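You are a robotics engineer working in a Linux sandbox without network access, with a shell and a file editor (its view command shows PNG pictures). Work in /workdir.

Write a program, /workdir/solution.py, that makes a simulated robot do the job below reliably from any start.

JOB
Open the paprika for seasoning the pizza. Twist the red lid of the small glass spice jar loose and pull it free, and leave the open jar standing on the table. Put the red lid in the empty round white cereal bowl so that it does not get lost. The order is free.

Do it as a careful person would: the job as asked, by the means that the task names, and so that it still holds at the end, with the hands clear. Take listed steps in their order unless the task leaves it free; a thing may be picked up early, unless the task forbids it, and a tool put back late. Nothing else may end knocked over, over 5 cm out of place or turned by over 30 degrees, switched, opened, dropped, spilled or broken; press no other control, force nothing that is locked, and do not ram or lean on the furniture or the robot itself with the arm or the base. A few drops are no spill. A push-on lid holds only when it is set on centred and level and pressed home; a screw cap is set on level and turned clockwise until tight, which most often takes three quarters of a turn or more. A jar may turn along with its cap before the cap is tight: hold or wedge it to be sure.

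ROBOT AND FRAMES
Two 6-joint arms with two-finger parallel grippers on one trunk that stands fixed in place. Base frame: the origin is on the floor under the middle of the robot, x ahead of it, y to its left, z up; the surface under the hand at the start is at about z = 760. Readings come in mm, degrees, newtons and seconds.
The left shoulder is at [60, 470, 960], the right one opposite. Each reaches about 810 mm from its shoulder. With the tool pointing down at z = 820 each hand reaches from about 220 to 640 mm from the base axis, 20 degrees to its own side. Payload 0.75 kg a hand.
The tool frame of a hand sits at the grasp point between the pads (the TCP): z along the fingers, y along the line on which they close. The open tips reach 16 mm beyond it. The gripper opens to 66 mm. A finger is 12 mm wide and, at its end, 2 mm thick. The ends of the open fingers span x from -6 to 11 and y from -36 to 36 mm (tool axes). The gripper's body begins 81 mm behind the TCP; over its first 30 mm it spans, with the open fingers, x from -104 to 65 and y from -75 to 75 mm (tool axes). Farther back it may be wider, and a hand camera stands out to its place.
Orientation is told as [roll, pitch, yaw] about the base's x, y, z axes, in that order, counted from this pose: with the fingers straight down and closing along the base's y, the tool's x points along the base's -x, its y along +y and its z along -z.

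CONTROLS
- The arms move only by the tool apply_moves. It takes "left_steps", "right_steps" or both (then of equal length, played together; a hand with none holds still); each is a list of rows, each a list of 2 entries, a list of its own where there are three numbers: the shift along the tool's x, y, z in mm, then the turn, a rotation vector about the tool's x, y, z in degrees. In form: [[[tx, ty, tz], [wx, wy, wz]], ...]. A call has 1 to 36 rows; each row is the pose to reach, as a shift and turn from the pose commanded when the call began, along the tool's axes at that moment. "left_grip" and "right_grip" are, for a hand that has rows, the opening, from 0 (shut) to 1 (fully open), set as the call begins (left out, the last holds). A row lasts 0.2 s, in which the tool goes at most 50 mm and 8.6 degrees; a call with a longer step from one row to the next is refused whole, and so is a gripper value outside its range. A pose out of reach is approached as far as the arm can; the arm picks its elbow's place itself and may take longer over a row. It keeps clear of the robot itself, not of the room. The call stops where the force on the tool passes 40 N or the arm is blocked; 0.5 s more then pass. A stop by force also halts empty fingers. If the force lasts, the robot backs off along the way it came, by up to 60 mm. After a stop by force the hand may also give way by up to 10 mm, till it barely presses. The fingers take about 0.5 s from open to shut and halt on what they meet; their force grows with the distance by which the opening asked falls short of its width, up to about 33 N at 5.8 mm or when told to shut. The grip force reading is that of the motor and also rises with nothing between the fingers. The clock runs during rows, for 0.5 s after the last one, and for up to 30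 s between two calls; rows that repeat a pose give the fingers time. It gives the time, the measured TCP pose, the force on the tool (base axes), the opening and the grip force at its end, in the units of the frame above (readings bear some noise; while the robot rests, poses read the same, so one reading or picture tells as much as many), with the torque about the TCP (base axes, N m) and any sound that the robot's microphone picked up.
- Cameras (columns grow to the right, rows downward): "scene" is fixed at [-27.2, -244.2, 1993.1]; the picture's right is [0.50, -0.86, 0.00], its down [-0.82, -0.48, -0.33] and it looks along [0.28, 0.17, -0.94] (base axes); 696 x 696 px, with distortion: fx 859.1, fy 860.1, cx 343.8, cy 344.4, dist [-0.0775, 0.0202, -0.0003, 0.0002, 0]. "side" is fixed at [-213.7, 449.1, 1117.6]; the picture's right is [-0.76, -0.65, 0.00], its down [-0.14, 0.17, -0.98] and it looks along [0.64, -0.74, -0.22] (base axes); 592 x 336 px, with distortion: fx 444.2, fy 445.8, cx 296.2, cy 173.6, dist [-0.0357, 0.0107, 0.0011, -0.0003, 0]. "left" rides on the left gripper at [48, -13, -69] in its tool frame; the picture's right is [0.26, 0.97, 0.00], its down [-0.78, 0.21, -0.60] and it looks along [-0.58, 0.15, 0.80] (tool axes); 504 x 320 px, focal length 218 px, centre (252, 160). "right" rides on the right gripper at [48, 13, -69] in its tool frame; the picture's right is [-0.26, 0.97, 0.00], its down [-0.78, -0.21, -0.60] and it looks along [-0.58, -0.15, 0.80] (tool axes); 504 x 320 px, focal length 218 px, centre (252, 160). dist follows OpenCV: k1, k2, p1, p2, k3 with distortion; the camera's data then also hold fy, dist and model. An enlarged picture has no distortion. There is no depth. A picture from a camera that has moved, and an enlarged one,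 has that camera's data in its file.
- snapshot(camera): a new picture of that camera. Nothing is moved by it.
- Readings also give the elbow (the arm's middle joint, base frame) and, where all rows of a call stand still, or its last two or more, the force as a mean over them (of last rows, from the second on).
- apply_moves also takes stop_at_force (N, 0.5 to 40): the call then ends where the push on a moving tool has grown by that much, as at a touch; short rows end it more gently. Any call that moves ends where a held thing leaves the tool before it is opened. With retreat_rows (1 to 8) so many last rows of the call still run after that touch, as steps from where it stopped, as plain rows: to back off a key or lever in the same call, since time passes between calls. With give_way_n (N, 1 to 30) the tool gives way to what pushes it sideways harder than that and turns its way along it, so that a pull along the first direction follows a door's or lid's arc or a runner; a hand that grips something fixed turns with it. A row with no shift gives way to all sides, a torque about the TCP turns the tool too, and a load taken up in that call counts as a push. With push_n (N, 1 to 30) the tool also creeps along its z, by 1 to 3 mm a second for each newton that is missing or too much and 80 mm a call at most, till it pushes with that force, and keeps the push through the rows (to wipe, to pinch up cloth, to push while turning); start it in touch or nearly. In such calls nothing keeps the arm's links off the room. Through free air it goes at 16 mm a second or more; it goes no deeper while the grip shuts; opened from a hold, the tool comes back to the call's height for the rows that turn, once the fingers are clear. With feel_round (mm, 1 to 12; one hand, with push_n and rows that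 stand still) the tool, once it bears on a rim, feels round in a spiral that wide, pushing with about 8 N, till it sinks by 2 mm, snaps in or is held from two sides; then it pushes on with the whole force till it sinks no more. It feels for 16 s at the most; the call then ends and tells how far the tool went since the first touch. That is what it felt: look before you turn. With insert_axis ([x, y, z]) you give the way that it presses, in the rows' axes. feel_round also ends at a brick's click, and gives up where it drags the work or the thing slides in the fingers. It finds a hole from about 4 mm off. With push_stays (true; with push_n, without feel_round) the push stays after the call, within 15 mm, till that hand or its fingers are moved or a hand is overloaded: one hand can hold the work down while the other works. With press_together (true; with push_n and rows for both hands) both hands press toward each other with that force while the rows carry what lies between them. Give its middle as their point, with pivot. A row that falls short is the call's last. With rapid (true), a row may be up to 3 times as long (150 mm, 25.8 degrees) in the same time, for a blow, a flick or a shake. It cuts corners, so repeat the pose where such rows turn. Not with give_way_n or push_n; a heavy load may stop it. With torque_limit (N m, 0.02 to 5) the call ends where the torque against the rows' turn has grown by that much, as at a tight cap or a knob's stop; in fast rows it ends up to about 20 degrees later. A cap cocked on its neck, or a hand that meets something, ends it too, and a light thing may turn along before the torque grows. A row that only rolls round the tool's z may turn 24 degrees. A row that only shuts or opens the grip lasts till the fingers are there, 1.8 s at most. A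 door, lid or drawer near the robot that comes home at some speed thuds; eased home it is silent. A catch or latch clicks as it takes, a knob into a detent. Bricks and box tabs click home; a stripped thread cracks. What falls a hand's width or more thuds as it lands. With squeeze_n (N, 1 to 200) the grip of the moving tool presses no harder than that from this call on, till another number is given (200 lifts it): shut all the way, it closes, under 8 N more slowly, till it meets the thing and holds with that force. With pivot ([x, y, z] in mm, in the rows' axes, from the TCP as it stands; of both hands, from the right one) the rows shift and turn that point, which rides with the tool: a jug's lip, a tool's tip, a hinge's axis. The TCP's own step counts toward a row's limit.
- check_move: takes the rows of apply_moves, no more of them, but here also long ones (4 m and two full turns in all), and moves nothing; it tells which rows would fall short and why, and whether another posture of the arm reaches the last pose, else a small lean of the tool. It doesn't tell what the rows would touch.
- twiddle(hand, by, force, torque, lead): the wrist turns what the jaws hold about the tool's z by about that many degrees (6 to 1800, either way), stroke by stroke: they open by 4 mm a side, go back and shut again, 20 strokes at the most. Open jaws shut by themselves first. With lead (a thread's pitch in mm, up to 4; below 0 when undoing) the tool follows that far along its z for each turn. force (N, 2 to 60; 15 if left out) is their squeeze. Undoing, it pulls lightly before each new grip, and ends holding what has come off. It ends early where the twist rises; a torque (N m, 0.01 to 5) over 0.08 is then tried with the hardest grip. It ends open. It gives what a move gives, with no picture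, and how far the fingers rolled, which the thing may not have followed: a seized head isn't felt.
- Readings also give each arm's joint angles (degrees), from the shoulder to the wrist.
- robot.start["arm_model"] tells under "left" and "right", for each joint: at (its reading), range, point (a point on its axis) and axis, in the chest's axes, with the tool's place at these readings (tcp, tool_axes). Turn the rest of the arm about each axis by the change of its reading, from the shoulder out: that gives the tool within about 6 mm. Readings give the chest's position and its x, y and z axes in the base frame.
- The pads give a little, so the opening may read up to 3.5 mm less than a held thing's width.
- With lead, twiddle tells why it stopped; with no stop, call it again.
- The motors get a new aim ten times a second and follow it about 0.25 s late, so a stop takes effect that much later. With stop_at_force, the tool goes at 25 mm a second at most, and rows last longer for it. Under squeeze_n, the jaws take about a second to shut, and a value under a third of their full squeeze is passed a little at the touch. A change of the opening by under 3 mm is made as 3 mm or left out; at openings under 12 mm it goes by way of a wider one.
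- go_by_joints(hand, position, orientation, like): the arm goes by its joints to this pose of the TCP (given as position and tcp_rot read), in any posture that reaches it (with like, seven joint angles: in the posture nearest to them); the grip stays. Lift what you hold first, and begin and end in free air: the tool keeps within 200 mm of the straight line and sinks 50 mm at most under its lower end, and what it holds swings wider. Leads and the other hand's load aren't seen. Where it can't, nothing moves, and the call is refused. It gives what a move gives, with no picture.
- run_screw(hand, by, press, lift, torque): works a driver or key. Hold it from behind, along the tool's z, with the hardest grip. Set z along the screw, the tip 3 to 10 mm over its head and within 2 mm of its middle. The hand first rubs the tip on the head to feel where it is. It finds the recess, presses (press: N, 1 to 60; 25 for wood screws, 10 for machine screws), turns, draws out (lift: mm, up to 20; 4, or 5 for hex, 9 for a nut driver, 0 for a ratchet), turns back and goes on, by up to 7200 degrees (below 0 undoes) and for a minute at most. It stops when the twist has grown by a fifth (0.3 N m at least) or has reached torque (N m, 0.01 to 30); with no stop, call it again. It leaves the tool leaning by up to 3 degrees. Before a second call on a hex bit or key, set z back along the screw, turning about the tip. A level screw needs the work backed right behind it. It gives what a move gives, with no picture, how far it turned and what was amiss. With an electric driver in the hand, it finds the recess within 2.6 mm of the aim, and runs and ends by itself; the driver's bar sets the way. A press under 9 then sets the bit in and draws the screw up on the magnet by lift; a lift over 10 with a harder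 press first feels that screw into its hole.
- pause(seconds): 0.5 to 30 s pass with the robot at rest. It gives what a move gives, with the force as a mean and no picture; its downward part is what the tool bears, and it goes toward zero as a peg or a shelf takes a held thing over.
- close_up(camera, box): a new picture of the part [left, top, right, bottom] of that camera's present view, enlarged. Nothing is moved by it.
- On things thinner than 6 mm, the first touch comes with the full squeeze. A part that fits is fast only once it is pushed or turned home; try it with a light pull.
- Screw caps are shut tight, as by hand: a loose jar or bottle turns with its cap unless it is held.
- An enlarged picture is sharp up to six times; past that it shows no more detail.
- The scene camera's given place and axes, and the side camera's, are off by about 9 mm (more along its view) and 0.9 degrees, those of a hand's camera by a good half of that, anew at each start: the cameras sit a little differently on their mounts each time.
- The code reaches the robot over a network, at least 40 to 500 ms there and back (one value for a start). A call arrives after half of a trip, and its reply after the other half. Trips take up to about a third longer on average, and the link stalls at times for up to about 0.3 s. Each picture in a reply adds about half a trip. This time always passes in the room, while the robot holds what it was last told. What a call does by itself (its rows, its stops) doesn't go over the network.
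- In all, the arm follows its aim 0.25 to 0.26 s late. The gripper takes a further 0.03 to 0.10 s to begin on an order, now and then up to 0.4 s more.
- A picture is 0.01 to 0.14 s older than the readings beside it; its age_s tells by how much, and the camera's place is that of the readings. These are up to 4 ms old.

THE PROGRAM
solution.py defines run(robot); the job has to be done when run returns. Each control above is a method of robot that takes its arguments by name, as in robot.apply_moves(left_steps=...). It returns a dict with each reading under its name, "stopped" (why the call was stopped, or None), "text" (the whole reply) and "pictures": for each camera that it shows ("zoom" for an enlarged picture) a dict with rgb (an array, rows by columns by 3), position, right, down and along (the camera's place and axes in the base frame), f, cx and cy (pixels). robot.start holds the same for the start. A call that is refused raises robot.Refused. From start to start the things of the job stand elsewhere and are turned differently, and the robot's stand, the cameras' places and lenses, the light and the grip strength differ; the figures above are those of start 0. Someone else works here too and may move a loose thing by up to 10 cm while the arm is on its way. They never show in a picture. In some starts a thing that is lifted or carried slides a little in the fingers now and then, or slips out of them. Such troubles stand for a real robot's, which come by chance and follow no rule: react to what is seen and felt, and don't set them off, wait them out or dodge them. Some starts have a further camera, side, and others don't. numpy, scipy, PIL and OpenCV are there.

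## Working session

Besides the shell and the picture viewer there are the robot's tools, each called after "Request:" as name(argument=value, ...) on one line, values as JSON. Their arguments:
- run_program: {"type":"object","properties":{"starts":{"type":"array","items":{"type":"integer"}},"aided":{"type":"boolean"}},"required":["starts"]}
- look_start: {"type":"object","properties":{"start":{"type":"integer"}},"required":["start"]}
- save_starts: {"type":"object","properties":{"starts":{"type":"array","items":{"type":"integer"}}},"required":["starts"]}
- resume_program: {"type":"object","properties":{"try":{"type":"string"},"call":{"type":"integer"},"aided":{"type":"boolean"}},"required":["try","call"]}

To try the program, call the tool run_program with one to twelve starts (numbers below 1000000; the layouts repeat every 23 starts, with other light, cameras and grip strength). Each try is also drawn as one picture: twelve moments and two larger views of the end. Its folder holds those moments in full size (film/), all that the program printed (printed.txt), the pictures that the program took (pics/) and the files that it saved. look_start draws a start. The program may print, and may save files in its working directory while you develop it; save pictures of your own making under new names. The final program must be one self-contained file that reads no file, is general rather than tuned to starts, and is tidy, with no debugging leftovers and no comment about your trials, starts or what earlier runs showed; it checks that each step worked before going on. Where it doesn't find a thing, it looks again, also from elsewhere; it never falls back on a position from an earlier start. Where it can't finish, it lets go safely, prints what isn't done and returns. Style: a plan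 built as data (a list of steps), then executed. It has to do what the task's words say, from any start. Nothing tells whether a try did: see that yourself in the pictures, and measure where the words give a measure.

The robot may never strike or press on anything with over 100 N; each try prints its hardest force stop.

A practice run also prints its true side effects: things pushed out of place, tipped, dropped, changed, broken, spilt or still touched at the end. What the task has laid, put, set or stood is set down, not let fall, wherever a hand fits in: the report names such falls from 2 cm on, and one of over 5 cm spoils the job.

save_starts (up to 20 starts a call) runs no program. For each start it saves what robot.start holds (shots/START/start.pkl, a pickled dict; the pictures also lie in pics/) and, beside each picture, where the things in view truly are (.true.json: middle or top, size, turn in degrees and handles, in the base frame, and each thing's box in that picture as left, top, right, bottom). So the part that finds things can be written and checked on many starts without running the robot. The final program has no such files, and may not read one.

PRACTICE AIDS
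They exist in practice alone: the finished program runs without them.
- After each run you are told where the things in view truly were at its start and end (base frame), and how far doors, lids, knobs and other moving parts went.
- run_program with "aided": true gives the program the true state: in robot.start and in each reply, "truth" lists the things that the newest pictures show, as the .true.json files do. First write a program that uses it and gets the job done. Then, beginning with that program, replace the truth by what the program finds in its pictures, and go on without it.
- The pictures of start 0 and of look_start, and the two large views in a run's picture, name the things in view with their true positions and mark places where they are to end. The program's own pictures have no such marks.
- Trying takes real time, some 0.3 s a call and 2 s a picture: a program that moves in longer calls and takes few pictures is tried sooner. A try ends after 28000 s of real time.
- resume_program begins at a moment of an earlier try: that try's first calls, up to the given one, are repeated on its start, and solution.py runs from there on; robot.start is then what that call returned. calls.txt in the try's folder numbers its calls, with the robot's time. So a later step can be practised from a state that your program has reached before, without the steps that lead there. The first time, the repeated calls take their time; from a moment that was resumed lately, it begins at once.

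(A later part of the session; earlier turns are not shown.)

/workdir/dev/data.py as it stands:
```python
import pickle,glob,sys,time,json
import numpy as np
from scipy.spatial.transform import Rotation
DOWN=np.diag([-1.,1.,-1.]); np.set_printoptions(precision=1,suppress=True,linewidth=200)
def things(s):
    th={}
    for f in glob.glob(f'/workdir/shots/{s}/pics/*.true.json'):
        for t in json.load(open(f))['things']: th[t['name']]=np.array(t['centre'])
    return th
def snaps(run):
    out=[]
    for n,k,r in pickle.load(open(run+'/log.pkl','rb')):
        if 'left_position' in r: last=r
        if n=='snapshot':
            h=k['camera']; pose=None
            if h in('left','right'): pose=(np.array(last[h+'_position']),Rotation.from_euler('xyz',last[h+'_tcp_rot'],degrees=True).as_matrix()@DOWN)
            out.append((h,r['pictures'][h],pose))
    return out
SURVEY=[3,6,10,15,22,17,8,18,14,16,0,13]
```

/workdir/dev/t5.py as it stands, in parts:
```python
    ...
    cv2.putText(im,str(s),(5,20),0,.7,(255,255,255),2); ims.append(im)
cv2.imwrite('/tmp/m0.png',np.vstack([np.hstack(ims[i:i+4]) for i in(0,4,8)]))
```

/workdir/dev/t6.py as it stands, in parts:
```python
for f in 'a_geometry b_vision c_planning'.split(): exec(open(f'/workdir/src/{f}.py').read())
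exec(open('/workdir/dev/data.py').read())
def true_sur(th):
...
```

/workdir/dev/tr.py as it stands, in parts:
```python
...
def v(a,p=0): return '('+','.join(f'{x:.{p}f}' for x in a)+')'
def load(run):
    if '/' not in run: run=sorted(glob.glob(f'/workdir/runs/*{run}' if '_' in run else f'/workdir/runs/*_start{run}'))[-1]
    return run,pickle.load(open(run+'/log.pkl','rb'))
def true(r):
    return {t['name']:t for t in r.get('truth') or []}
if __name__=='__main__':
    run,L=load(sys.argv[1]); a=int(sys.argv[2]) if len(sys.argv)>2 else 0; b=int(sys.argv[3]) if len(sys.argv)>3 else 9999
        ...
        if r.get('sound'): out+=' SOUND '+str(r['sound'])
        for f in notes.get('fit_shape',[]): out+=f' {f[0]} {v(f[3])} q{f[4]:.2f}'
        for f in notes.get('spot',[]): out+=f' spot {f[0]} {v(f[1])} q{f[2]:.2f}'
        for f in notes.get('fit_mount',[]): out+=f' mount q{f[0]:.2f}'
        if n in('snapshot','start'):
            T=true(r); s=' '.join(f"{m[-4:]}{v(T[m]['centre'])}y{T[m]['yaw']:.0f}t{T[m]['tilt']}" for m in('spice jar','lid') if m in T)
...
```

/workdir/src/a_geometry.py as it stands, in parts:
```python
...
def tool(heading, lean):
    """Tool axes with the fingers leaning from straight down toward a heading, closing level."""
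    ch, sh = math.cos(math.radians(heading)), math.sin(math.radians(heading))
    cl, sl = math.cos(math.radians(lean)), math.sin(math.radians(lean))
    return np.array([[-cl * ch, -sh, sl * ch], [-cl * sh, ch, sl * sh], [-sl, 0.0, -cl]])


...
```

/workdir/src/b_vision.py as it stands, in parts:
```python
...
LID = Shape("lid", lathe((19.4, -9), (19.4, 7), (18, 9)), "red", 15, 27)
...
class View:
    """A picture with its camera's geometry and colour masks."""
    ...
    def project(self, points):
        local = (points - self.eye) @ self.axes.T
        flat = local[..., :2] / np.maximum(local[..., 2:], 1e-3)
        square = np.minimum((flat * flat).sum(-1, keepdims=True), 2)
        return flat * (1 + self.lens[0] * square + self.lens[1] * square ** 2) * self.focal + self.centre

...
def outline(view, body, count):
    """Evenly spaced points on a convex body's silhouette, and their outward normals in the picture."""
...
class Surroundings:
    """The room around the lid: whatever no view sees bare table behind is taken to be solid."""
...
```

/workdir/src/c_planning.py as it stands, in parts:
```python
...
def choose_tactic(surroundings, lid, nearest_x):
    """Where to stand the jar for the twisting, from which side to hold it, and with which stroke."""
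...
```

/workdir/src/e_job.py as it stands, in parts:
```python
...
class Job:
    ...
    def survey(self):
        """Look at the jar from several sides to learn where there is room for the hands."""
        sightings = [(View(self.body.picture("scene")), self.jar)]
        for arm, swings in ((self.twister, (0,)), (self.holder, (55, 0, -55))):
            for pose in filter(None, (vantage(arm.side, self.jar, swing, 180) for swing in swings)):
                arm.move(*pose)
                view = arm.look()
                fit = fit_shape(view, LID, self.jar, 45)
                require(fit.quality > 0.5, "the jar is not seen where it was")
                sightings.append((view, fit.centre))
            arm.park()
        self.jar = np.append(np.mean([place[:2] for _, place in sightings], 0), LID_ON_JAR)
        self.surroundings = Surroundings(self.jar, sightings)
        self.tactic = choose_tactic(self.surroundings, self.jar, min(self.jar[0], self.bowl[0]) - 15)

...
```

Request:
run_program(starts=[2,3,5,6,7,8,15,17], aided=true)

```text
start 2: the program ran to its end; ended at 306 s after 175 calls; force stops 0; side effects: none; picture: runs/011_start2/film.png
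truly, at the start (base frame, mm): spice jar middle [425.0, 87.0, 810.0], turned -69.0 degrees; lid middle [425.0, 87.0, 854.0], turned -69.0 degrees; small bowl middle [409.0, -172.0, 794.0], turned -172.0 degrees; salt shaker middle [470.0, 220.0, 804.0], turned -90.0 degrees; mozzarella piece middle [634.0, -69.0, 795.0], turned -87.0 degrees; mozzarella piece middle [632.0, -45.0, 794.0], turned -80.0 degrees; mozzarella piece middle [647.0, -85.0, 784.0], turned -98.0 degrees; mozzarella piece middle [664.0, -92.0, 805.0], turned -89.0 degrees; mozzarella crumb middle [627.0, -20.0, 772.0], turned -82.0 degrees; mozzarella piece middle [647.0, -61.0, 778.0], turned -88.0 degrees; mozzarella piece middle [653.0, -42.0, 791.0], turned -92.0 degrees; mozzarella piece middle [671.0, -63.0, 801.0], turned -56.0 degrees; mozzarella piece middle [649.0, -15.0, 790.0], turned -100.0 degrees; mozzarella piece middle [675.0, -89.0, 785.0], turned -95.0 degrees; mozzarella piece middle [688.0, -98.0, 798.0], turned -91.0 degrees; mozzarella piece middle [663.0, -35.0, 778.0], turned -104.0 degrees
truly, at the end (base frame, mm): spice jar middle [435.0, 81.0, 810.0], turned -73.0 degrees; lid middle [398.0, -182.0, 777.0], turned -137.0 degrees; small bowl middle [408.0, -175.0, 794.0], turned -171.0 degrees; salt shaker middle [470.0, 220.0, 804.0], turned -90.0 degrees; pastry brush middle [570.0, 530.0, 766.0], turned -85.0 degrees; wooden spoon middle [650.0, 500.0, 768.0], turned -94.0 degrees

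start 3: the program ran to its end; ended at 34 s after 26 calls; force stops 0; side effects: none; picture: runs/011_start3/film.png
truly, at the start (base frame, mm): spice jar middle [499.0, 116.0, 810.0], turned 46.0 degrees; lid middle [499.0, 116.0, 854.0], turned 46.0 degrees; small bowl middle [408.0, -110.0, 794.0], turned -126.0 degrees; mozzarella piece middle [582.0, -94.0, 794.0], turned -80.0 degrees; mozzarella piece middle [584.0, -119.0, 795.0], turned -87.0 degrees; salt shaker middle [420.0, 170.0, 804.0], turned -90.0 degrees; mozzarella crumb middle [577.0, -70.0, 772.0], turned -82.0 degrees; mozzarella piece middle [614.0, -142.0, 805.0], turned -89.0 degrees; mozzarella piece middle [597.0, -135.0, 784.0], turned -98.0 degrees; mozzarella piece middle [603.0, -92.0, 791.0], turned -92.0 degrees; mozzarella piece middle [597.0, -111.0, 778.0], turned -88.0 degrees; mozzarella piece middle [621.0, -113.0, 801.0], turned -56.0 degrees; mozzarella piece middle [599.0, -64.0, 790.0], turned -100.0 degrees; mozzarella piece middle [613.0, -85.0, 778.0], turned -104.0 degrees; mozzarella piece middle [625.0, -139.0, 785.0], turned -95.0 degrees; square bowl middle [634.0, -85.0, 804.0], turned -90.0 degrees
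truly, at the end (base frame, mm): spice jar middle [499.0, 116.0, 810.0], turned 46.0 degrees; lid middle [499.0, 116.0, 854.0], turned 46.0 degrees; small bowl middle [408.0, -110.0, 794.0], turned -126.0 degrees; salt shaker middle [420.0, 170.0, 804.0], turned -90.0 degrees; pastry brush middle [520.0, 480.0, 766.0], turned -85.0 degrees; wooden spoon middle [600.0, 450.0, 768.0], turned -94.0 degrees; mozzarella piece middle [584.0, -119.0, 795.0], turned -87.0 degrees; mozzarella piece middle [614.0, -142.0, 805.0], turned -89.0 degrees; mozzarella piece middle [597.0, -135.0, 784.0], turned -98.0 degrees
TROUBLE there is no room to hold the jar

start 5: the program ran to its end; ended at 195 s after 122 calls; force stops 0; side effects: none; picture: runs/011_start5/film.png
truly, at the start (base frame, mm): spice jar middle [325.0, 29.0, 810.0], turned 48.0 degrees; lid middle [325.0, 29.0, 854.0], turned 48.0 degrees; small bowl middle [384.0, -121.0, 794.0], turned -61.0 degrees; salt shaker middle [420.0, 270.0, 804.0], turned -90.0 degrees; mozzarella piece middle [584.0, -19.0, 795.0], turned -87.0 degrees; mozzarella piece middle [582.0, 6.0, 794.0], turned -80.0 degrees; mozzarella piece middle [614.0, -42.0, 805.0], turned -89.0 degrees; mozzarella piece middle [597.0, -35.0, 784.0], turned -98.0 degrees; mozzarella piece middle [597.0, -11.0, 778.0], turned -88.0 degrees; mozzarella piece middle [621.0, -13.0, 801.0], turned -56.0 degrees; mozzarella piece middle [599.0, 36.0, 790.0], turned -100.0 degrees; mozzarella piece middle [603.0, 8.0, 791.0], turned -92.0 degrees; mozzarella piece middle [638.0, -48.0, 798.0], turned -91.0 degrees; mozzarella piece middle [625.0, -39.0, 785.0], turned -95.0 degrees; mozzarella piece middle [628.0, -13.0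, 786.0], turned -84.0 degrees; mozzarella piece middle [613.0, 15.0, 778.0], turned -104.0 degrees
truly, at the end (base frame, mm): spice jar middle [329.0, 29.0, 810.0], turned 49.0 degrees; lid middle [380.0, -133.0, 777.0], turned -31.0 degrees; small bowl middle [384.0, -121.0, 794.0], turned -61.0 degrees; salt shaker middle [420.0, 270.0, 804.0], turned -90.0 degrees; pastry brush middle [520.0, 580.0, 766.0], turned -85.0 degrees; wooden spoon middle [600.0, 550.0, 768.0], turned -94.0 degrees; flowered plate middle [636.0, 218.0, 769.0], turned -90.0 degrees; pizza pan middle [390.0, -730.0, 769.0], turned -90.0 degrees

start 6: the program ran to its end; ended at 327 s after 206 calls; force stops 0; side effects: none; picture: runs/011_start6/film.png
truly, at the start (base frame, mm): spice jar middle [490.0, 134.0, 810.0], turned 88.0 degrees; lid middle [490.0, 134.0, 854.0], turned 88.0 degrees; small bowl middle [350.0, -36.0, 794.0], turned 20.0 degrees; salt shaker middle [420.0, 220.0, 804.0], turned -90.0 degrees; mozzarella piece middle [584.0, -69.0, 795.0], turned -87.0 degrees; mozzarella piece middle [582.0, -44.0, 794.0], turned -80.0 degrees; mozzarella piece middle [614.0, -92.0, 805.0], turned -89.0 degrees; mozzarella piece middle [597.0, -85.0, 784.0], turned -98.0 degrees; mozzarella crumb middle [577.0, -20.0, 772.0], turned -82.0 degrees; mozzarella piece middle [603.0, -42.0, 791.0], turned -92.0 degrees; mozzarella piece middle [597.0, -61.0, 778.0], turned -88.0 degrees; mozzarella piece middle [621.0, -63.0, 801.0], turned -56.0 degrees; mozzarella piece middle [599.0, -14.0, 790.0], turned -100.0 degrees; mozzarella piece middle [625.0, -89.0, 785.0], turned -95.0 degrees; mozzarella piece middle [613.0, -35.0, 778.0], turned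 -104.0 degrees; mozzarella piece middle [638.0, -98.0, 798.0], turned -91.0 degrees
truly, at the end (base frame, mm): spice jar middle [494.0, 136.0, 810.0], turned 111.0 degrees; lid middle [349.0, -45.0, 777.0], turned 58.0 degrees; small bowl middle [349.0, -37.0, 794.0], turned 19.0 degrees; salt shaker middle [420.0, 220.0, 804.0], turned -90.0 degrees; wooden spoon middle [600.0, 500.0, 768.0], turned -94.0 degrees

start 7: the program ran to its end; ended at 338 s after 179 calls; force stops 0; side effects: none; picture: runs/011_start7/film.png
truly, at the start (base frame, mm): spice jar middle [441.0, 136.0, 810.0], turned 102.0 degrees; lid middle [441.0, 136.0, 854.0], turned 102.0 degrees; small bowl middle [383.0, -55.0, 794.0], turned 136.0 degrees; salt shaker middle [420.0, 370.0, 804.0], turned -90.0 degrees; mozzarella piece middle [582.0, 106.0, 794.0], turned -80.0 degrees; mozzarella crumb middle [577.0, 130.0, 772.0], turned -82.0 degrees; mozzarella piece middle [584.0, 81.0, 795.0], turned -87.0 degrees; mozzarella piece middle [599.0, 136.0, 790.0], turned -100.0 degrees; mozzarella piece middle [603.0, 108.0, 791.0], turned -92.0 degrees; mozzarella piece middle [621.0, 87.0, 801.0], turned -56.0 degrees; mozzarella piece middle [597.0, 89.0, 778.0], turned -88.0 degrees; mozzarella piece middle [614.0, 58.0, 805.0], turned -89.0 degrees; square bowl middle [634.0, 115.0, 804.0], turned -90.0 degrees; mozzarella piece middle [613.0, 115.0, 778.0], turned -104.0 degrees; mozzarella piece middle [597.0, 65.0, 784.0], turned -98.0 degrees; mozzarella crumb middle [639.0, 176.0, 773.0], turned -75.0 degrees
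truly, at the end (base frame, mm): spice jar middle [441.0, 148.0, 810.0], turned 132.0 degrees; lid middle [375.0, -61.0, 777.0], turned 66.0 degrees; small bowl middle [383.0, -56.0, 794.0], turned 137.0 degrees; salt shaker middle [420.0, 370.0, 804.0], turned -90.0 degrees; pizza pan middle [390.0, -630.0, 769.0], turned -90.0 degrees; flowered plate middle [636.0, 318.0, 769.0], turned -90.0 degrees; mozzarella crumb middle [577.0, 130.0, 772.0], turned -82.0 degrees; pastry brush middle [520.0, 680.0, 766.0], turned -85.0 degrees; mozzarella piece middle [582.0, 106.0, 794.0], turned -80.0 degrees; mozzarella piece middle [599.0, 136.0, 790.0], turned -100.0 degrees

start 8: the program ran to its end; ended at 221 s after 136 calls; force stops 0; side effects: none; picture: runs/011_start8/film.png
truly, at the start (base frame, mm): spice jar middle [379.0, 111.0, 810.0], turned 71.0 degrees; lid middle [379.0, 111.0, 854.0], turned 71.0 degrees; small bowl middle [345.0, -29.0, 794.0], turned 112.0 degrees; salt shaker middle [470.0, 270.0, 804.0], turned -90.0 degrees; mozzarella piece middle [634.0, -19.0, 795.0], turned -87.0 degrees; mozzarella piece middle [632.0, 6.0, 794.0], turned -80.0 degrees; mozzarella crumb middle [627.0, 30.0, 772.0], turned -82.0 degrees; mozzarella piece middle [647.0, -35.0, 784.0], turned -98.0 degrees; mozzarella piece middle [664.0, -42.0, 805.0], turned -89.0 degrees
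truly, at the end (base frame, mm): spice jar middle [386.0, 109.0, 810.0], turned 76.0 degrees; lid middle [340.0, -44.0, 777.0], turned 30.0 degrees; small bowl middle [345.0, -30.0, 794.0], turned 112.0 degrees; salt shaker middle [470.0, 270.0, 804.0], turned -90.0 degrees

start 15: the program ran to its end; ended at 298 s after 178 calls; force stops 0; side effects: none; picture: runs/011_start15/film.png
truly, at the start (base frame, mm): spice jar middle [452.0, 153.0, 810.0], turned 42.0 degrees; lid middle [452.0, 153.0, 854.0], turned 42.0 degrees; small bowl middle [370.0, -105.0, 794.0], turned 139.0 degrees; salt shaker middle [420.0, 220.0, 804.0], turned -90.0 degrees; mozzarella piece middle [582.0, -45.0, 794.0], turned -80.0 degrees; mozzarella piece middle [584.0, -69.0, 795.0], turned -87.0 degrees; mozzarella crumb middle [577.0, -20.0, 772.0], turned -82.0 degrees; mozzarella piece middle [614.0, -92.0, 805.0], turned -89.0 degrees; mozzarella piece middle [597.0, -85.0, 784.0], turned -98.0 degrees; mozzarella piece middle [603.0, -42.0, 791.0], turned -92.0 degrees; mozzarella piece middle [621.0, -63.0, 801.0], turned -56.0 degrees; mozzarella piece middle [597.0, -61.0, 778.0], turned -88.0 degrees; mozzarella piece middle [599.0, -15.0, 790.0], turned -100.0 degrees
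truly, at the end (base frame, mm): spice jar middle [453.0, 151.0, 810.0], turned 36.0 degrees; lid middle [366.0, -112.0, 777.0], turned -24.0 degrees; small bowl middle [369.0, -105.0, 794.0], turned 139.0 degrees; salt shaker middle [420.0, 220.0, 804.0], turned -90.0 degrees; pastry brush middle [520.0, 530.0, 766.0], turned -85.0 degrees; wooden spoon middle [600.0, 500.0, 768.0], turned -94.0 degrees

start 17: the program ran to its end; ended at 285 s after 175 calls; force stops 0; side effects: none; picture: runs/011_start17/film.png
truly, at the start (base frame, mm): spice jar middle [488.0, -35.0, 810.0], turned 133.0 degrees; lid middle [488.0, -35.0, 854.0], turned 133.0 degrees; small bowl middle [352.0, -45.0, 794.0], turned 79.0 degrees; salt shaker middle [470.0, 270.0, 804.0], turned -90.0 degrees; mozzarella piece middle [634.0, -19.0, 795.0], turned -87.0 degrees; mozzarella piece middle [632.0, 5.0, 794.0], turned -80.0 degrees; mozzarella piece middle [664.0, -42.0, 805.0], turned -89.0 degrees; mozzarella piece middle [647.0, -35.0, 784.0], turned -98.0 degrees; mozzarella piece middle [647.0, -11.0, 778.0], turned -88.0 degrees; mozzarella piece middle [671.0, -13.0, 801.0], turned -56.0 degrees; mozzarella piece middle [653.0, 8.0, 791.0], turned -92.0 degrees
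truly, at the end (base frame, mm): spice jar middle [497.0, -30.0, 810.0], turned 137.0 degrees; lid middle [349.0, -56.0, 777.0], turned 85.0 degrees; small bowl middle [352.0, -45.0, 794.0], turned 79.0 degrees; salt shaker middle [470.0, 270.0, 804.0], turned -90.0 degrees; pastry brush middle [570.0, 580.0, 766.0], turned -85.0 degrees
```

```bash
cd /workdir; python3 dev/sm.py 011
```

```text
011_start2 [c132 sh(40,-100) h-90 st(38, 40, 60) left]  jar(44,-100,0)@32-50:fetch_jar  jar(-38,94,0)@157-175: strokes 6 tilt 1 F 29 l:fetch0.65 l:unscr0.54 b:lay_l0.60
011_start3 strokes 0 tilt 0 F 24 
011_start5 [c0 sh(0,0) h-90 st(38, 60, 60) ] strokes 6 tilt 1 F 31 b:lay_l0.60
011_start6 [c240 sh(-20,-100) h-70 st(45, 50, 40) left]  jar(-15,-98,0)@32-50:fetch_jar  jar(19,92,0)@188-206: strokes 9 tilt 3 F 32 
011_start7 [c152 sh(-20,-40) h-100 st(45, 30, 50) left]  jar(-18,-41,0)@32-47:fetch_jar  jar(20,37,0)@165-179: strokes 7 tilt 6 F 27 l:unscr0.62
011_start8 [c116 sh(0,0) h-90 st(45, 40, 50) ] strokes 7 tilt 3 F 29 l:unscr0.65
011_start15 [c155 sh(-100,-80) h-90 st(38, 50, 60) left]  jar(-97,-81,0)@32-52:fetch_jar  jar(96,79,0)@159-178: strokes 6 tilt 2 F 25 
011_start17 [c228 sh(0,40) h-80 st(45, 40, 50) right]  jar(5,41,0)@32-47:fetch_jar  jar(7,-35,0)@160-175: strokes 7 tilt 5 F 28 
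```

```bash
cd /workdir; python3 dev/tr.py 7 45 100| grep -v "close_in r\|take.reach r.*,86[5-9])" | cut -c1-150; python3 dev/tr.py 7 100 | grep "T:" | cut -c1-150; python3 dev/tr.py 6 | grep "T:" | sed 's/.*T://' | tr '\n' ';'
```

```text
/workdir/runs/011_start7 180
45 fetch_jar.close_in l (420,109,896) e(3,-0,5) F(1,-1,6) g66.0
47 fetch_jar.close_in.sight.look  lid (424,90,856) q0.85 T: jar(423,95,810)y102t0 lid(423,95,854)y102t0
48 fetch_jar.park.withdraw l (418,111,925) e(0,2,-17) F(-0,-1,-10) g66.0
49 fetch_jar.park.withdraw l (415,115,949) e(-1,1,-16) F(0,-2,-8) g66.0
50 fetch_jar.park.travel l (294,372,1008) e(4,2,-2) F(8,-4,1) g66.0
51 hold_jar.travel l (441,207,962) e(-3,-0,-6) F(-14,2,2) g66.0
52 hold_jar.close_in l (443,207,907) e(-1,-0,-2) F(2,0,6) g66.0
54 hold_jar.close_in.sight.look  lid (402,88,857) q0.96
55 hold_jar.close_in l (412,141,876) e(1,-0,-2) F(3,0,6) g66.0
57 hold_jar.close_in.sight.look  lid (405,88,859) q0.94
58 hold_jar.take.reach l (405,113,832) e(-2,3,-5) F(-9,6,6) g66.0
59 hold_jar.take.reach l (403,88,807) e(-5,4,-7) F(-9,7,6) g66.0
60 hold_jar.take.grip l (403,88,807) e(-4,3,-7) F(-4,5,5) g38.7
61 unscrew r (358,49,987) e(2,-3,6) F(-6,-18,-2) g66.0
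64 unscrew.close_in.sight.look  lid (414,104,860) q0.62 T: jar(418,97,810)y97t1 lid(418,97,855)y97t1
67 unscrew.close_in.sight.look  lid (414,104,861) q0.75 T: jar(419,97,810)y97t1 lid(418,97,855)y97t1
70 unscrew.close_in.sight.look  lid (413,104,860) q0.67 T: jar(419,96,810)y97t1 lid(418,97,855)y97t1
71 unscrew.take.reach r (407,100,873) e(-2,-1,4) F(-10,-20,3) g66.0
73 unscrew.take.grip r (410,103,865) e(-2,-1,6) F(-9,-19,4) g37.8
74 unscrew r (417,100,863) e(2,-2,3) F(-15,-20,2) g37.8
75 unscrew.grip r (417,102,864) e(2,0,4) F(-12,-17,3) g65.7
76 unscrew r (408,88,899) e(-2,1,-19) F(14,19,-5) g65.7
77 unscrew r (392,90,930) e(-0,-2,5) F(-8,-21,-0) g65.7
80 unscrew.close_in.sight.look  lid (415,106,861) q0.67 T: jar(420,97,810)y97t1 lid(420,98,855)y148t1
81 unscrew.take.reach r (407,100,875) e(-1,-1,5) F(-11,-20,3) g65.7
83 unscrew.take.grip r (412,104,865) e(-1,-0,6) F(-10,-24,4) g37.8
84 unscrew r (418,102,862) e(2,-1,3) F(-14,-19,2) g37.8
85 unscrew.grip r (416,103,863) e(0,0,4) F(-4,-6,3) g65.7
86 unscrew r (410,90,901) e(-2,2,-18) F(14,19,-4) g65.7
87 unscrew r (393,92,930) e(-1,-1,4) F(-8,-21,-0) g65.7
90 unscrew.close_in.sight.look  lid (418,107,862) q0.71 T: jar(421,97,810)y97t2 lid(421,99,856)y-161t2
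91 unscrew.take.reach r (409,103,874) e(-2,1,3) F(-8,-16,4) g65.7
93 unscrew.take.grip r (415,105,865) e(-2,1,3) F(-3,-3,5) g37.8
94 unscrew r (419,102,863) e(-1,-1,1) F(-8,-9,3) g37.8
95 unscrew.grip r (420,103,864) e(0,0,2) F(-3,-4,3) g65.7
96 unscrew r (413,93,901) e(-2,4,-19) F(14,18,-5) g65.7
97 unscrew r (396,94,932) e(-0,-1,5) F(-8,-21,-0) g65.7
100 unscrew.close_in.sight.look  lid (418,107,862) q0.73 T: jar(421,97,811)y98t2 lid(422,99,857)y-109t2
100 unscrew.close_in.sight.look  lid (418,107,862) q0.73 T: jar(421,97,811)y98t2 lid(422,99,857)y-109t2
110 unscrew.close_in.sight.look  lid (417,106,863) q0.71 T: jar(420,96,811)y97t2 lid(421,98,857)y-57t2
120 unscrew.close_in.sight.look  lid (417,108,863) q0.71 T: jar(421,97,811)y98t3 lid(421,99,858)y-6t3
130 unscrew.close_in.sight.look  lid (418,108,864) q0.75 T: jar(421,97,811)y98t3 lid(422,100,858)y50t3
142 lay_lid.sight.look  bowl (381,-47,830) q0.75 T: jar(420,105,811)y132t6 lid(334,-116,927)y68t35
165 return_jar.look  T: jar(421,111,810)y132t0 lid(375,-61,777)y66t0
179   T: jar(441,148,810)y132t0 lid(375,-61,777)y66t0
 jar(490,134,810)y88t0 lid(490,134,854)y88t0; jar(475,36,810)y88t0 lid(475,36,854)y88t0; jar(476,35,810)y89t0 lid(476,35,855)y89t0; jar(477,35,810)y89t0 lid(477,35,855)y89t0; jar(478,35,810)y89t0 lid(478,35,855)y130t0; jar(479,36,810)y89t0 lid(479,36,855)y170t0; jar(479,36,810)y89t0 lid(479,36,856)y-148t0; jar(479,36,810)y89t0 lid(479,36,856)y-108t0; jar(480,37,810)y89t0 lid(479,37,857)y-67t0; jar(480,37,810)y89t0 lid(479,37,857)y-26t0; jar(479,36,810)y89t0 lid(479,36,858)y15t0; jar(479,36,810)y88t0 lid(479,36,858)y57t0; jar(475,42,811)y113t3 lid(307,-89,928)y58t36; jar(475,44,810)y113t0 lid(349,-45,777)y58t0; jar(494,136,810)y111t0 lid(349,-45,777)y58t0;
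```

```bash
cd /workdir; cat > dev/both.py <<'E'
import sys
sys.path.insert(0,'/workdir/dev')
from tr import *
run,L=load(sys.argv[1])
for i in range(int(sys.argv[2]),int(sys.argv[3])+1):
    n,k,r,who,notes=L[i]
    if 'left_position' in r: print(i,who[-18:],*[f"{s[0]} {v(r[s+'_position'])} {v(r[s+'_tcp_rot'])} F{v(r[s+'_ft_force'])} g{r[s+'_finger_gap']}" for s in('left','right')], ' '.join(f"{m[-3:]}{v(t['centre'])}y{t['yaw']:.0f}t{t['tilt']}" for m,t in true(r).items() if m in('lid','spice jar')))
E
python3 dev/both.py 7 132 141; python3 dev/tr.py 6 | grep -n "pull_lid" | head -1; python3 dev/both.py 6 152 162
```

```text
132 unscrew.take.reach l (405,86,807) (-1,-65,-99) F(0,1,4) g38.7 r (416,107,868) (-0,-45,30) F(-10,-21,2) g65.7 jar(421,97,811)y98t3 lid(422,100,858)y50t3
133 unscrew.take.grip l (406,86,807) (-1,-65,-99) F(1,2,4) g38.7 r (416,107,868) (0,-45,30) F(-10,-24,2) g37.5 jar(421,98,811)y98t3 lid(422,100,858)y50t3
134 unscrew l (403,84,806) (-2,-65,-99) F(3,-5,2) g35.7 r (417,108,868) (0,-45,80) F(-15,-18,3) g37.5 jar(420,105,811)y132t3 lid(419,102,862)y93t3
135 unscrew.pull_lid l (403,84,807) (-1,-65,-99) F(-3,-2,3) g35.7 r (416,106,868) (1,-44,79) F(-1,0,-6) g37.5 jar(419,104,811)y132t4 lid(418,100,862)y93t2
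136 unscrew.pull_lid l (402,83,807) (-1,-65,-99) F(-3,-1,4) g35.7 r (415,104,876) (2,-43,79) F(-1,1,-9) g37.5 jar(419,103,811)y131t6 lid(417,97,870)y93t1
137 unscrew.pull_lid l (402,84,807) (-2,-65,-99) F(-3,-2,3) g35.7 r (416,104,892) (2,-43,79) F(2,3,-8) g37.5 jar(419,104,811)y132t6 lid(418,97,886)y93t1
138 lay_lid l (402,84,807) (-2,-65,-99) F(-2,-2,5) g35.7 r (418,104,936) (2,-43,79) F(1,-1,-9) g37.5 jar(419,104,811)y132t6 lid(419,98,930)y93t1
139 lay_lid l (403,84,807) (-2,-65,-99) F(-2,-0,3) g35.7 r (337,-108,953) (0,-7,53) F(10,15,-2) g37.5 jar(419,104,811)y132t6 lid(334,-114,950)y69t36
140 lay_lid l (403,84,807) (-2,-65,-98) F(-2,-0,4) g35.7 r (337,-109,930) (0,-9,52) F(2,2,6) g37.5 jar(420,105,811)y132t6 lid(334,-116,927)y68t35
141 lay_lid.sight.look l (403,84,807) (-2,-65,-98) F(-2,-1,4) g35.7 r (337,-110,930) (0,-9,52) F(2,1,5) g37.5 jar(420,105,811)y132t6 lid(334,-116,927)y68t35
137:158 unscrew.pull_lid r (472,44,864) e(-4,1,-14) F(-10,-8,-4) g37.2
152 lose_in.sight.look l (493,35,808) (-1,-64,-68) F(1,0,3) g37.8 r (466,34,887) (-0,-45,50) F(-9,-13,3) g66.0 jar(479,36,810)y88t0 lid(479,36,858)y57t0
154 unscrew.take.reach l (493,35,808) (-1,-64,-68) F(0,1,3) g37.8 r (469,40,872) (-0,-45,50) F(-13,-17,4) g66.0 jar(479,36,810)y88t0 lid(479,36,858)y57t0
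155 unscrew.take.reach l (493,35,808) (-1,-64,-68) F(1,0,3) g37.8 r (472,44,863) (-0,-45,50) F(-13,-15,3) g66.0 jar(479,36,810)y88t0 lid(479,36,858)y57t0
156 unscrew.take.grip l (493,35,808) (-2,-64,-68) F(1,0,2) g37.8 r (472,44,863) (0,-45,50) F(-11,-14,4) g37.8 jar(479,36,810)y88t0 lid(479,36,858)y56t0
157 unscrew l (492,34,808) (-2,-64,-68) F(0,-0,3) g36.3 r (472,45,861) (0,-45,90) F(-23,-18,2) g37.2 jar(475,43,811)y113t3 lid(476,41,862)y90t3
158 unscrew.pull_lid l (492,34,808) (-1,-64,-69) F(-0,0,4) g36.3 r (472,44,864) (1,-44,89) F(-10,-8,-4) g37.2 jar(475,43,811)y113t3 lid(475,39,865)y90t3
159 unscrew.pull_lid l (491,33,808) (-1,-64,-69) F(-1,1,3) g36.3 r (471,43,871) (3,-43,88) F(-2,0,-10) g37.2 jar(475,42,811)y113t3 lid(474,38,872)y90t3
160 unscrew.pull_lid l (491,33,808) (-1,-64,-69) F(-0,0,3) g36.3 r (472,42,886) (3,-43,88) F(-3,0,-8) g37.2 jar(475,42,811)y113t3 lid(476,37,886)y90t3
161 lay_lid l (491,33,808) (-1,-64,-69) F(-1,-0,3) g36.3 r (474,43,931) (3,-43,88) F(1,1,-8) g37.2 jar(475,42,811)y113t3 lid(477,38,931)y90t3
162 lay_lid l (491,34,808) (-1,-64,-69) F(-1,0,4) g36.3 r (309,-80,954) (0,-7,58) F(10,16,-1) g37.2 jar(475,42,811)y113t3 lid(308,-88,951)y58t37
```

View /workdir/runs/011_start7/film.png

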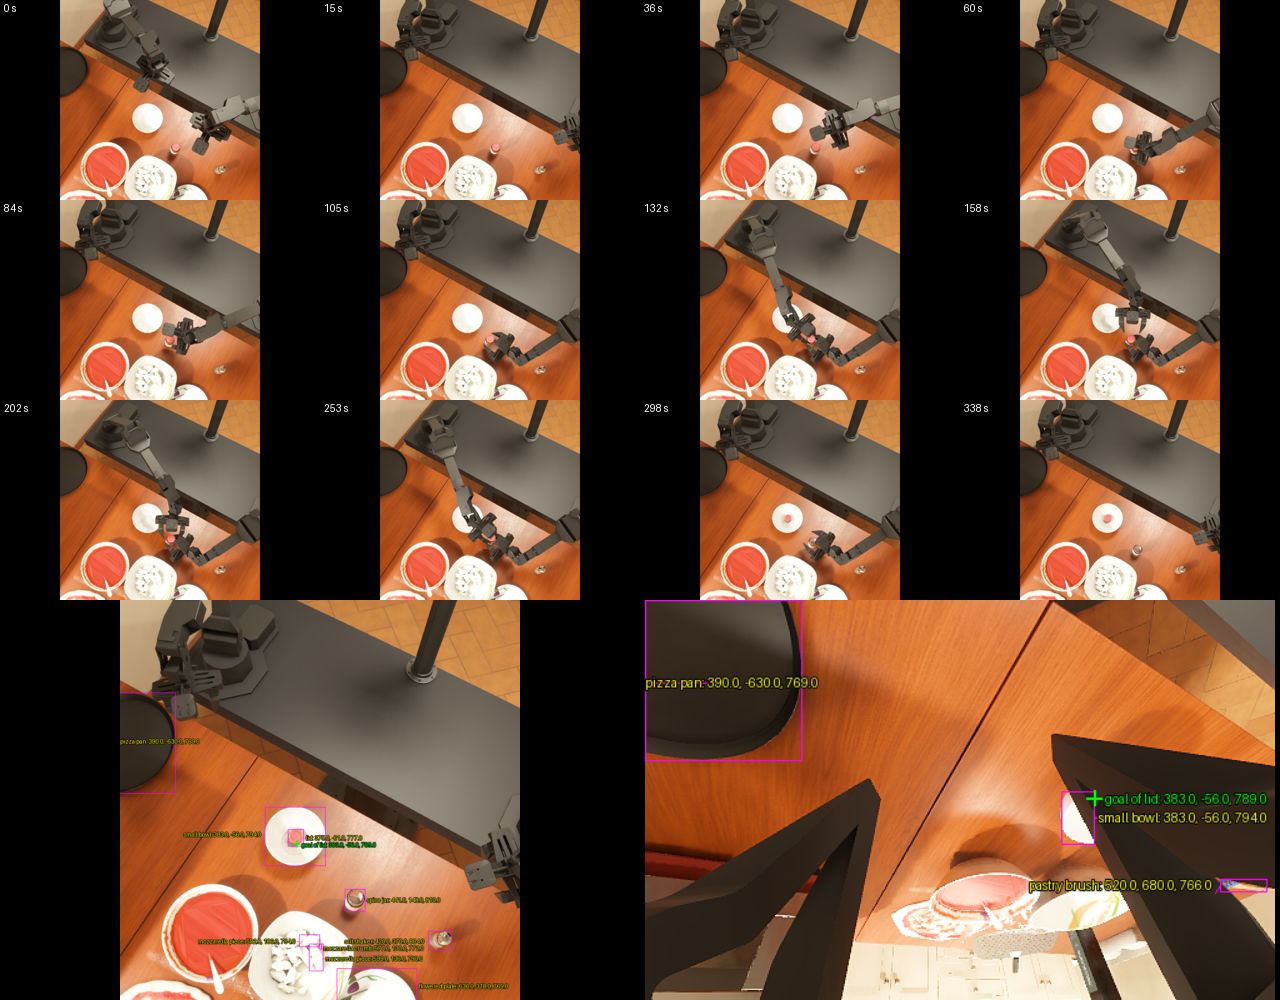

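```bash
cd /workdir; cat > dev/st.py <<'E'
import sys
sys.path.insert(0,'/workdir/dev')
from tr import *
import glob
for run in sorted(sum((glob.glob(f'/workdir/runs/{p}*') for p in sys.argv[1:]),[])):
    L=pickle.load(open(run+'/log.pkl','rb')); out=[]; tot=0; last=None
    for i,(n,k,r,who,notes) in enumerate(L):
        if who=='unscrew' and L[i-1][3].endswith('take.grip') or who.endswith('unscrew.stroke'):
            T=true(r); T0=true(L[i-1][2])
            if 'lid' not in T or 'spice jar' not in T or 'spice jar' not in T0: out.append('?'); continue
            w=lambda a:(a+180)%360-180
            dj=w(T['spice jar']['yaw']-T0['spice jar']['yaw']); tot+=w(T['lid']['yaw']-T0['lid']['yaw'])-dj
            d=np.array(T['lid']['centre'])-T['spice jar']['centre']
            out.append(f"{tot:.0f}:z{d[2]-44:.0f} j{dj:.0f} t{T['spice jar']['tilt']} g{r['left_finger_gap']:.0f}")
    print(run.split('/')[-1],' | '.join(out))
E
python3 dev/st.py 010 011; python3 - <<'E'
import pickle
L=pickle.load(open('/workdir/runs/011_start7/log.pkl','rb'))
print(L[134][2]['text']); print([t for t in L[134][2]['truth'] if t['name']=='lid'])
E
```

```text
010_start0 0:z1 j0 t1 g38 | 58:z1 j0 t1 g38 | 116:z2 j0 t2 g38 | 175:z2 j0 t2 g38 | 232:z3 j1 t3 g38 | 290:z4 j1 t3 g38 | 349:z5 j1 t3 g38
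010_start4 0:z1 j0 t0 g39 | 59:z1 j0 t1 g39 | 119:z2 j0 t1 g39 | 178:z2 j0 t2 g39 | 238:z3 j0 t3 g39 | 298:z4 j0 t3 g39 | 358:z5 j0 t2 g39
011_start15 0:z1 j0 t0 g40 | 57:z1 j2 t1 g40 | 116:z2 j0 t1 g40 | 176:z2 j-1 t3 g40 | 234:z3 j0 t3 g40 | 294:z4 j0 t2 g39 | 353:z4 j0 t2 g39
011_start17 0:z1 j0 t1 g38 | 40:z1 j9 t2 g37 | 89:z1 j0 t2 g37 | 139:z2 j0 t3 g37 | 189:z2 j0 t4 g37 | 237:z3 j1 t5 g37 | 287:z5 j0 t6 g37 | 337:z6 j0 t6 g37
011_start2 0:z0 j0 t0 g38 | 59:z1 j0 t1 g38 | 118:z2 j0 t0 g38 | 176:z3 j0 t1 g38 | 234:z3 j0 t1 g38 | 293:z4 j0 t0 g38 | 352:z4 j0 t0 g38
011_start3 
011_start5 0:z1 j0 t0 g38 | 58:z1 j0 t1 g38 | 116:z2 j0 t0 g38 | 174:z3 j0 t1 g38 | 232:z3 j0 t1 g38 | 290:z4 j1 t2 g38 | 349:z5 j1 t2 g38
011_start6 0:z1 j0 t0 g38 | 41:z1 j0 t0 g38 | 83:z1 j0 t0 g38 | 125:z2 j0 t0 g38 | 167:z2 j0 t0 g38 | 209:z3 j0 t0 g38 | 250:z3 j0 t0 g38 | 291:z7 j0 t0 g38 | 332:z9 j0 t0 g38 | 341:z7 j25 t3 g36
011_start7 0:z1 j0 t1 g39 | 50:z1 j1 t1 g39 | 100:z1 j1 t2 g39 | 151:z2 j1 t2 g39 | 203:z2 j-1 t2 g39 | 254:z3 j0 t3 g39 | 306:z9 j0 t3 g39 | 315:z7 j34 t3 g36
011_start8 0:z1 j0 t1 g38 | 48:z1 j1 t1 g38 | 98:z2 j0 t1 g38 | 148:z2 j0 t2 g38 | 197:z2 j0 t3 g38 | 247:z3 j-1 t3 g38 | 297:z4 j0 t3 g38 | 347:z4 j0 t3 g38
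time: 248.7
left_position: [403.0, 84.0, 806.4]
left_tcp_rot: [-1.6, -64.7, -98.6]
left_ft_force: [2.6, -5.0, 2.4]
left_mean force: [2.42, -4.46, 2.08]
left_moment: [0.32, -0.08, 0.16]
left_finger_gap: 35.7
left_gripper_force: 27.0
left_joint angles: [29.0, 44.2, 0.0, 99.5, -91.4, -58.9, 41.7]
left_elbow: [280.0, 348.0, 1134.0]
right_position: [417.0, 108.4, 868.3]
right_tcp_rot: [0.3, -45.3, 80.0]
right_ft_force: [-15.4, -17.6, 3.0]
right_mean force: [-15.4, -16.53, 2.64]
right_moment: [0.14, -0.23, -0.2]
right_finger_gap: 37.5
right_gripper_force: 29.8
right_joint angles: [52.7, 49.8, 0.0, 59.5, 36.0, 34.2, -51.0]
right_elbow: [221.9, -257.1, 1108.1]
right joints allow a turn about the tool's z of: [220.0, -120.0]
chest position: [0.1, -0.0, 959.9]
chest axes: [[1.0, 0.0, 0.0], [0.0, 1.0, 0.0], [0.0, 0.0, 1.0]]
[{'name': 'lid', 'centre': [419.0, 102.0, 862.0], 'size': [39.0, 39.0, 18.0], 'yaw': 93.0, 'tilt': 3, 'foot_top_z': [852.0, 872.0]}]
```

```bash
cd /workdir; cat > dev/hull.py <<'E'
import sys,glob,pickle,json,cv2
for f in 'a_geometry b_vision c_planning'.split(): exec(open(f'/workdir/src/{f}.py').read())
exec(open('/workdir/dev/data.py').read())
sys.path.insert(0,'/workdir/dev')
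from tr import load,true,v
from PIL import Image
def pics(run,L):
    """log index -> picture with rgb"""
    fs=sorted(f for f in glob.glob(run+'/pics/*.png') if not f.split('/')[-1].startswith('000')); out={}; j=0
    for i,(n,k,r,who,notes) in enumerate(L):
        if n=='snapshot':
            c=k['camera']; assert fs[j].endswith(c+'.png'),(fs[j],c)
            out[i]=dict(r['pictures'][c],rgb=np.array(Image.open(fs[j]).convert('RGB')),file=fs[j]); j+=1
    return out
def refit_view(pic,note):
    w=View(pic); w.eye,w.axes=note[5],note[6]; return w
def sightings(run,L):
    P=pics(run,L); out=[]; J=None
    for i,(n,k,r,who,notes) in enumerate(L):
        for f in notes.get('spot',[]):
            if f[0]=='lid': J=f[1]; out=[]
        if who.startswith('survey') and n=='snapshot':
            if k['camera']=='scene': out.append((View(P[i]),J))
            elif 'fit_shape' in notes: f=notes['fit_shape'][0]; out.append((refit_view(P[i],f),f[3]))
        if 'choose_tactic' in notes: break
    return out
def draw(sur,th,T=None):
    h=(sur.room==0).sum(2); img=cv2.applyColorMap((h*21).astype(np.uint8),cv2.COLORMAP_HOT); img[h==0]=(90,70,70)
    img=cv2.resize(img[::-1,::-1],None,fx=4,fy=4,interpolation=cv2.INTER_NEAREST); n=img.shape[0]
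    def P(p): return (int(n-((p[1]-sur.corner[1])/7+.5)*4),int(n-((p[0]-sur.corner[0])/7+.5)*4))
    S=th['salt shaker']
    for c,r in((th['lid'],21.5),(S,21),(th['small bowl'],75),(S+[216,-52,0],94),(S+[214,-255,0],108)): cv2.circle(img,P(c),int(r*4/7),(255,160,0),1)
    cv2.line(img,P([S[0]-190,900]),P([S[0]-190,-900]),(0,255,0),1)
    if T:
        w=th['lid']+T.shift; cv2.circle(img,P(w),12,(0,255,0),2); cv2.line(img,P(w),P(w-110*tool(T.heading,65)[:,2]),(0,255,0),2)
    return img
def tile(ims,cols):
    ims=ims+[0*ims[0]]*(-len(ims)%cols); return np.vstack([np.hstack(ims[i:i+cols]) for i in range(0,len(ims),cols)])
if __name__=='__main__':
    ims=[]
    for run in sys.argv[1:]:
        run,L=load(run); s=int(run.split('start')[-1]); th=things(s%23); S=sightings(run,L)
        J=np.append(np.mean([p[:2] for _,p in S],0),854); sur=Surroundings(J,S)
        try: T=choose_tactic(sur,J,min(J[0],th['small bowl'][0])-15)
        except Trouble: T=None
        im=draw(sur,th,T); cv2.putText(im,f'{s} c{T.cost if T else -1:.0f}',(5,20),0,.7,(255,255,0),2); ims.append(im)
    cv2.imwrite('/tmp/m0.png',tile(ims,4))
E
python3 dev/hull.py 2 3 6 7 8 15 17 4
```

```text
(no output)
```

View /tmp/m0.png

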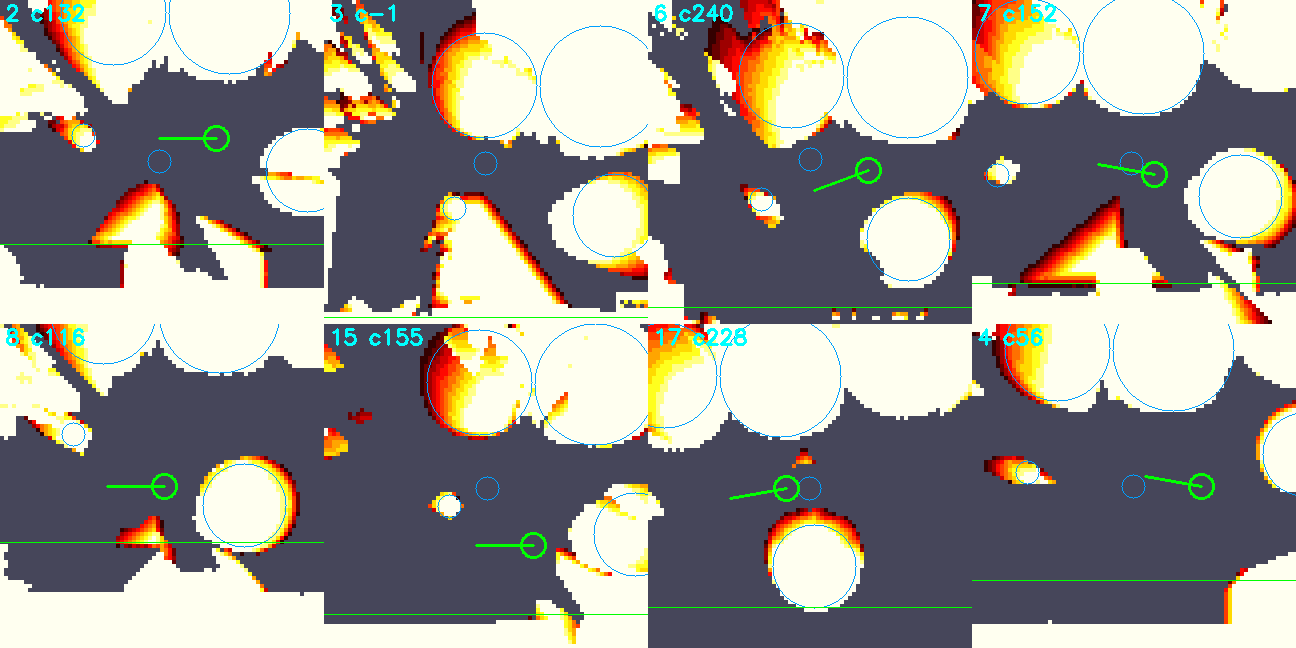

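```bash
cd /workdir; cat > dev/weak.py <<'E'
exec(open('/workdir/dev/hull.py').read().split("if __name__")[0])
def fits(prefixes,name='lid'):
    out=[]
    for run in sorted(sum((glob.glob(f'/workdir/runs/{p}*') for p in prefixes),[])):
        L=pickle.load(open(run+'/log.pkl','rb')); P=None
        for i,(n,k,r,who,notes) in enumerate(L):
            for f in notes.get('fit_shape',[]):
                if f[0]==name and n=='snapshot':
                    P=P or pics(run,L); out.append((f[4],run.split('/')[-1],i,who.split('.')[0],P[i],f,true(r)))
    return out
def crop(pic,f,shape,centre,txt,half=60):
    w=refit_view(pic,f); u=w.project(centre); img=cv2.copyMakeBorder(pic['rgb'][...,::-1],200,200,200,200,cv2.BORDER_CONSTANT)
    x,y=(u+200).astype(int); k=240/(2*half); c=cv2.resize(img[y-half:y+half,x-half:x+half],(240,240),interpolation=cv2.INTER_CUBIC)
    for p in w.project(outline(w,shape.body+centre,24)[0]): cv2.circle(c,tuple(((p+200-[x-half,y-half])*k).astype(int).tolist()),1,(0,255,0),-1)
    cv2.putText(c,txt,(2,14),0,.45,(255,255,0),1); return c
if __name__=='__main__':
    F=sorted(fits(sys.argv[1:]),key=lambda t:t[0]); print(len(F),np.percentile([f[0] for f in F],[0,2,5,10,25,50]).round(2).tolist())
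    seen=set(); ims=[]
    for q,run,i,who,pic,f,T in F:
        if (run,who) in seen: continue
        seen.add((run,who)); ims.append(crop(pic,f,LID,f[3],f'{run[4:]} {i} {who[:5]} {q:.2f}'))
        if len(ims)==10: break
    cv2.imwrite('/tmp/m0.png',tile(ims,5))
E
python3 dev/weak.py 010 011
```

```text
154 [0.54, 0.56, 0.64, 0.67, 0.81, 0.88]
```

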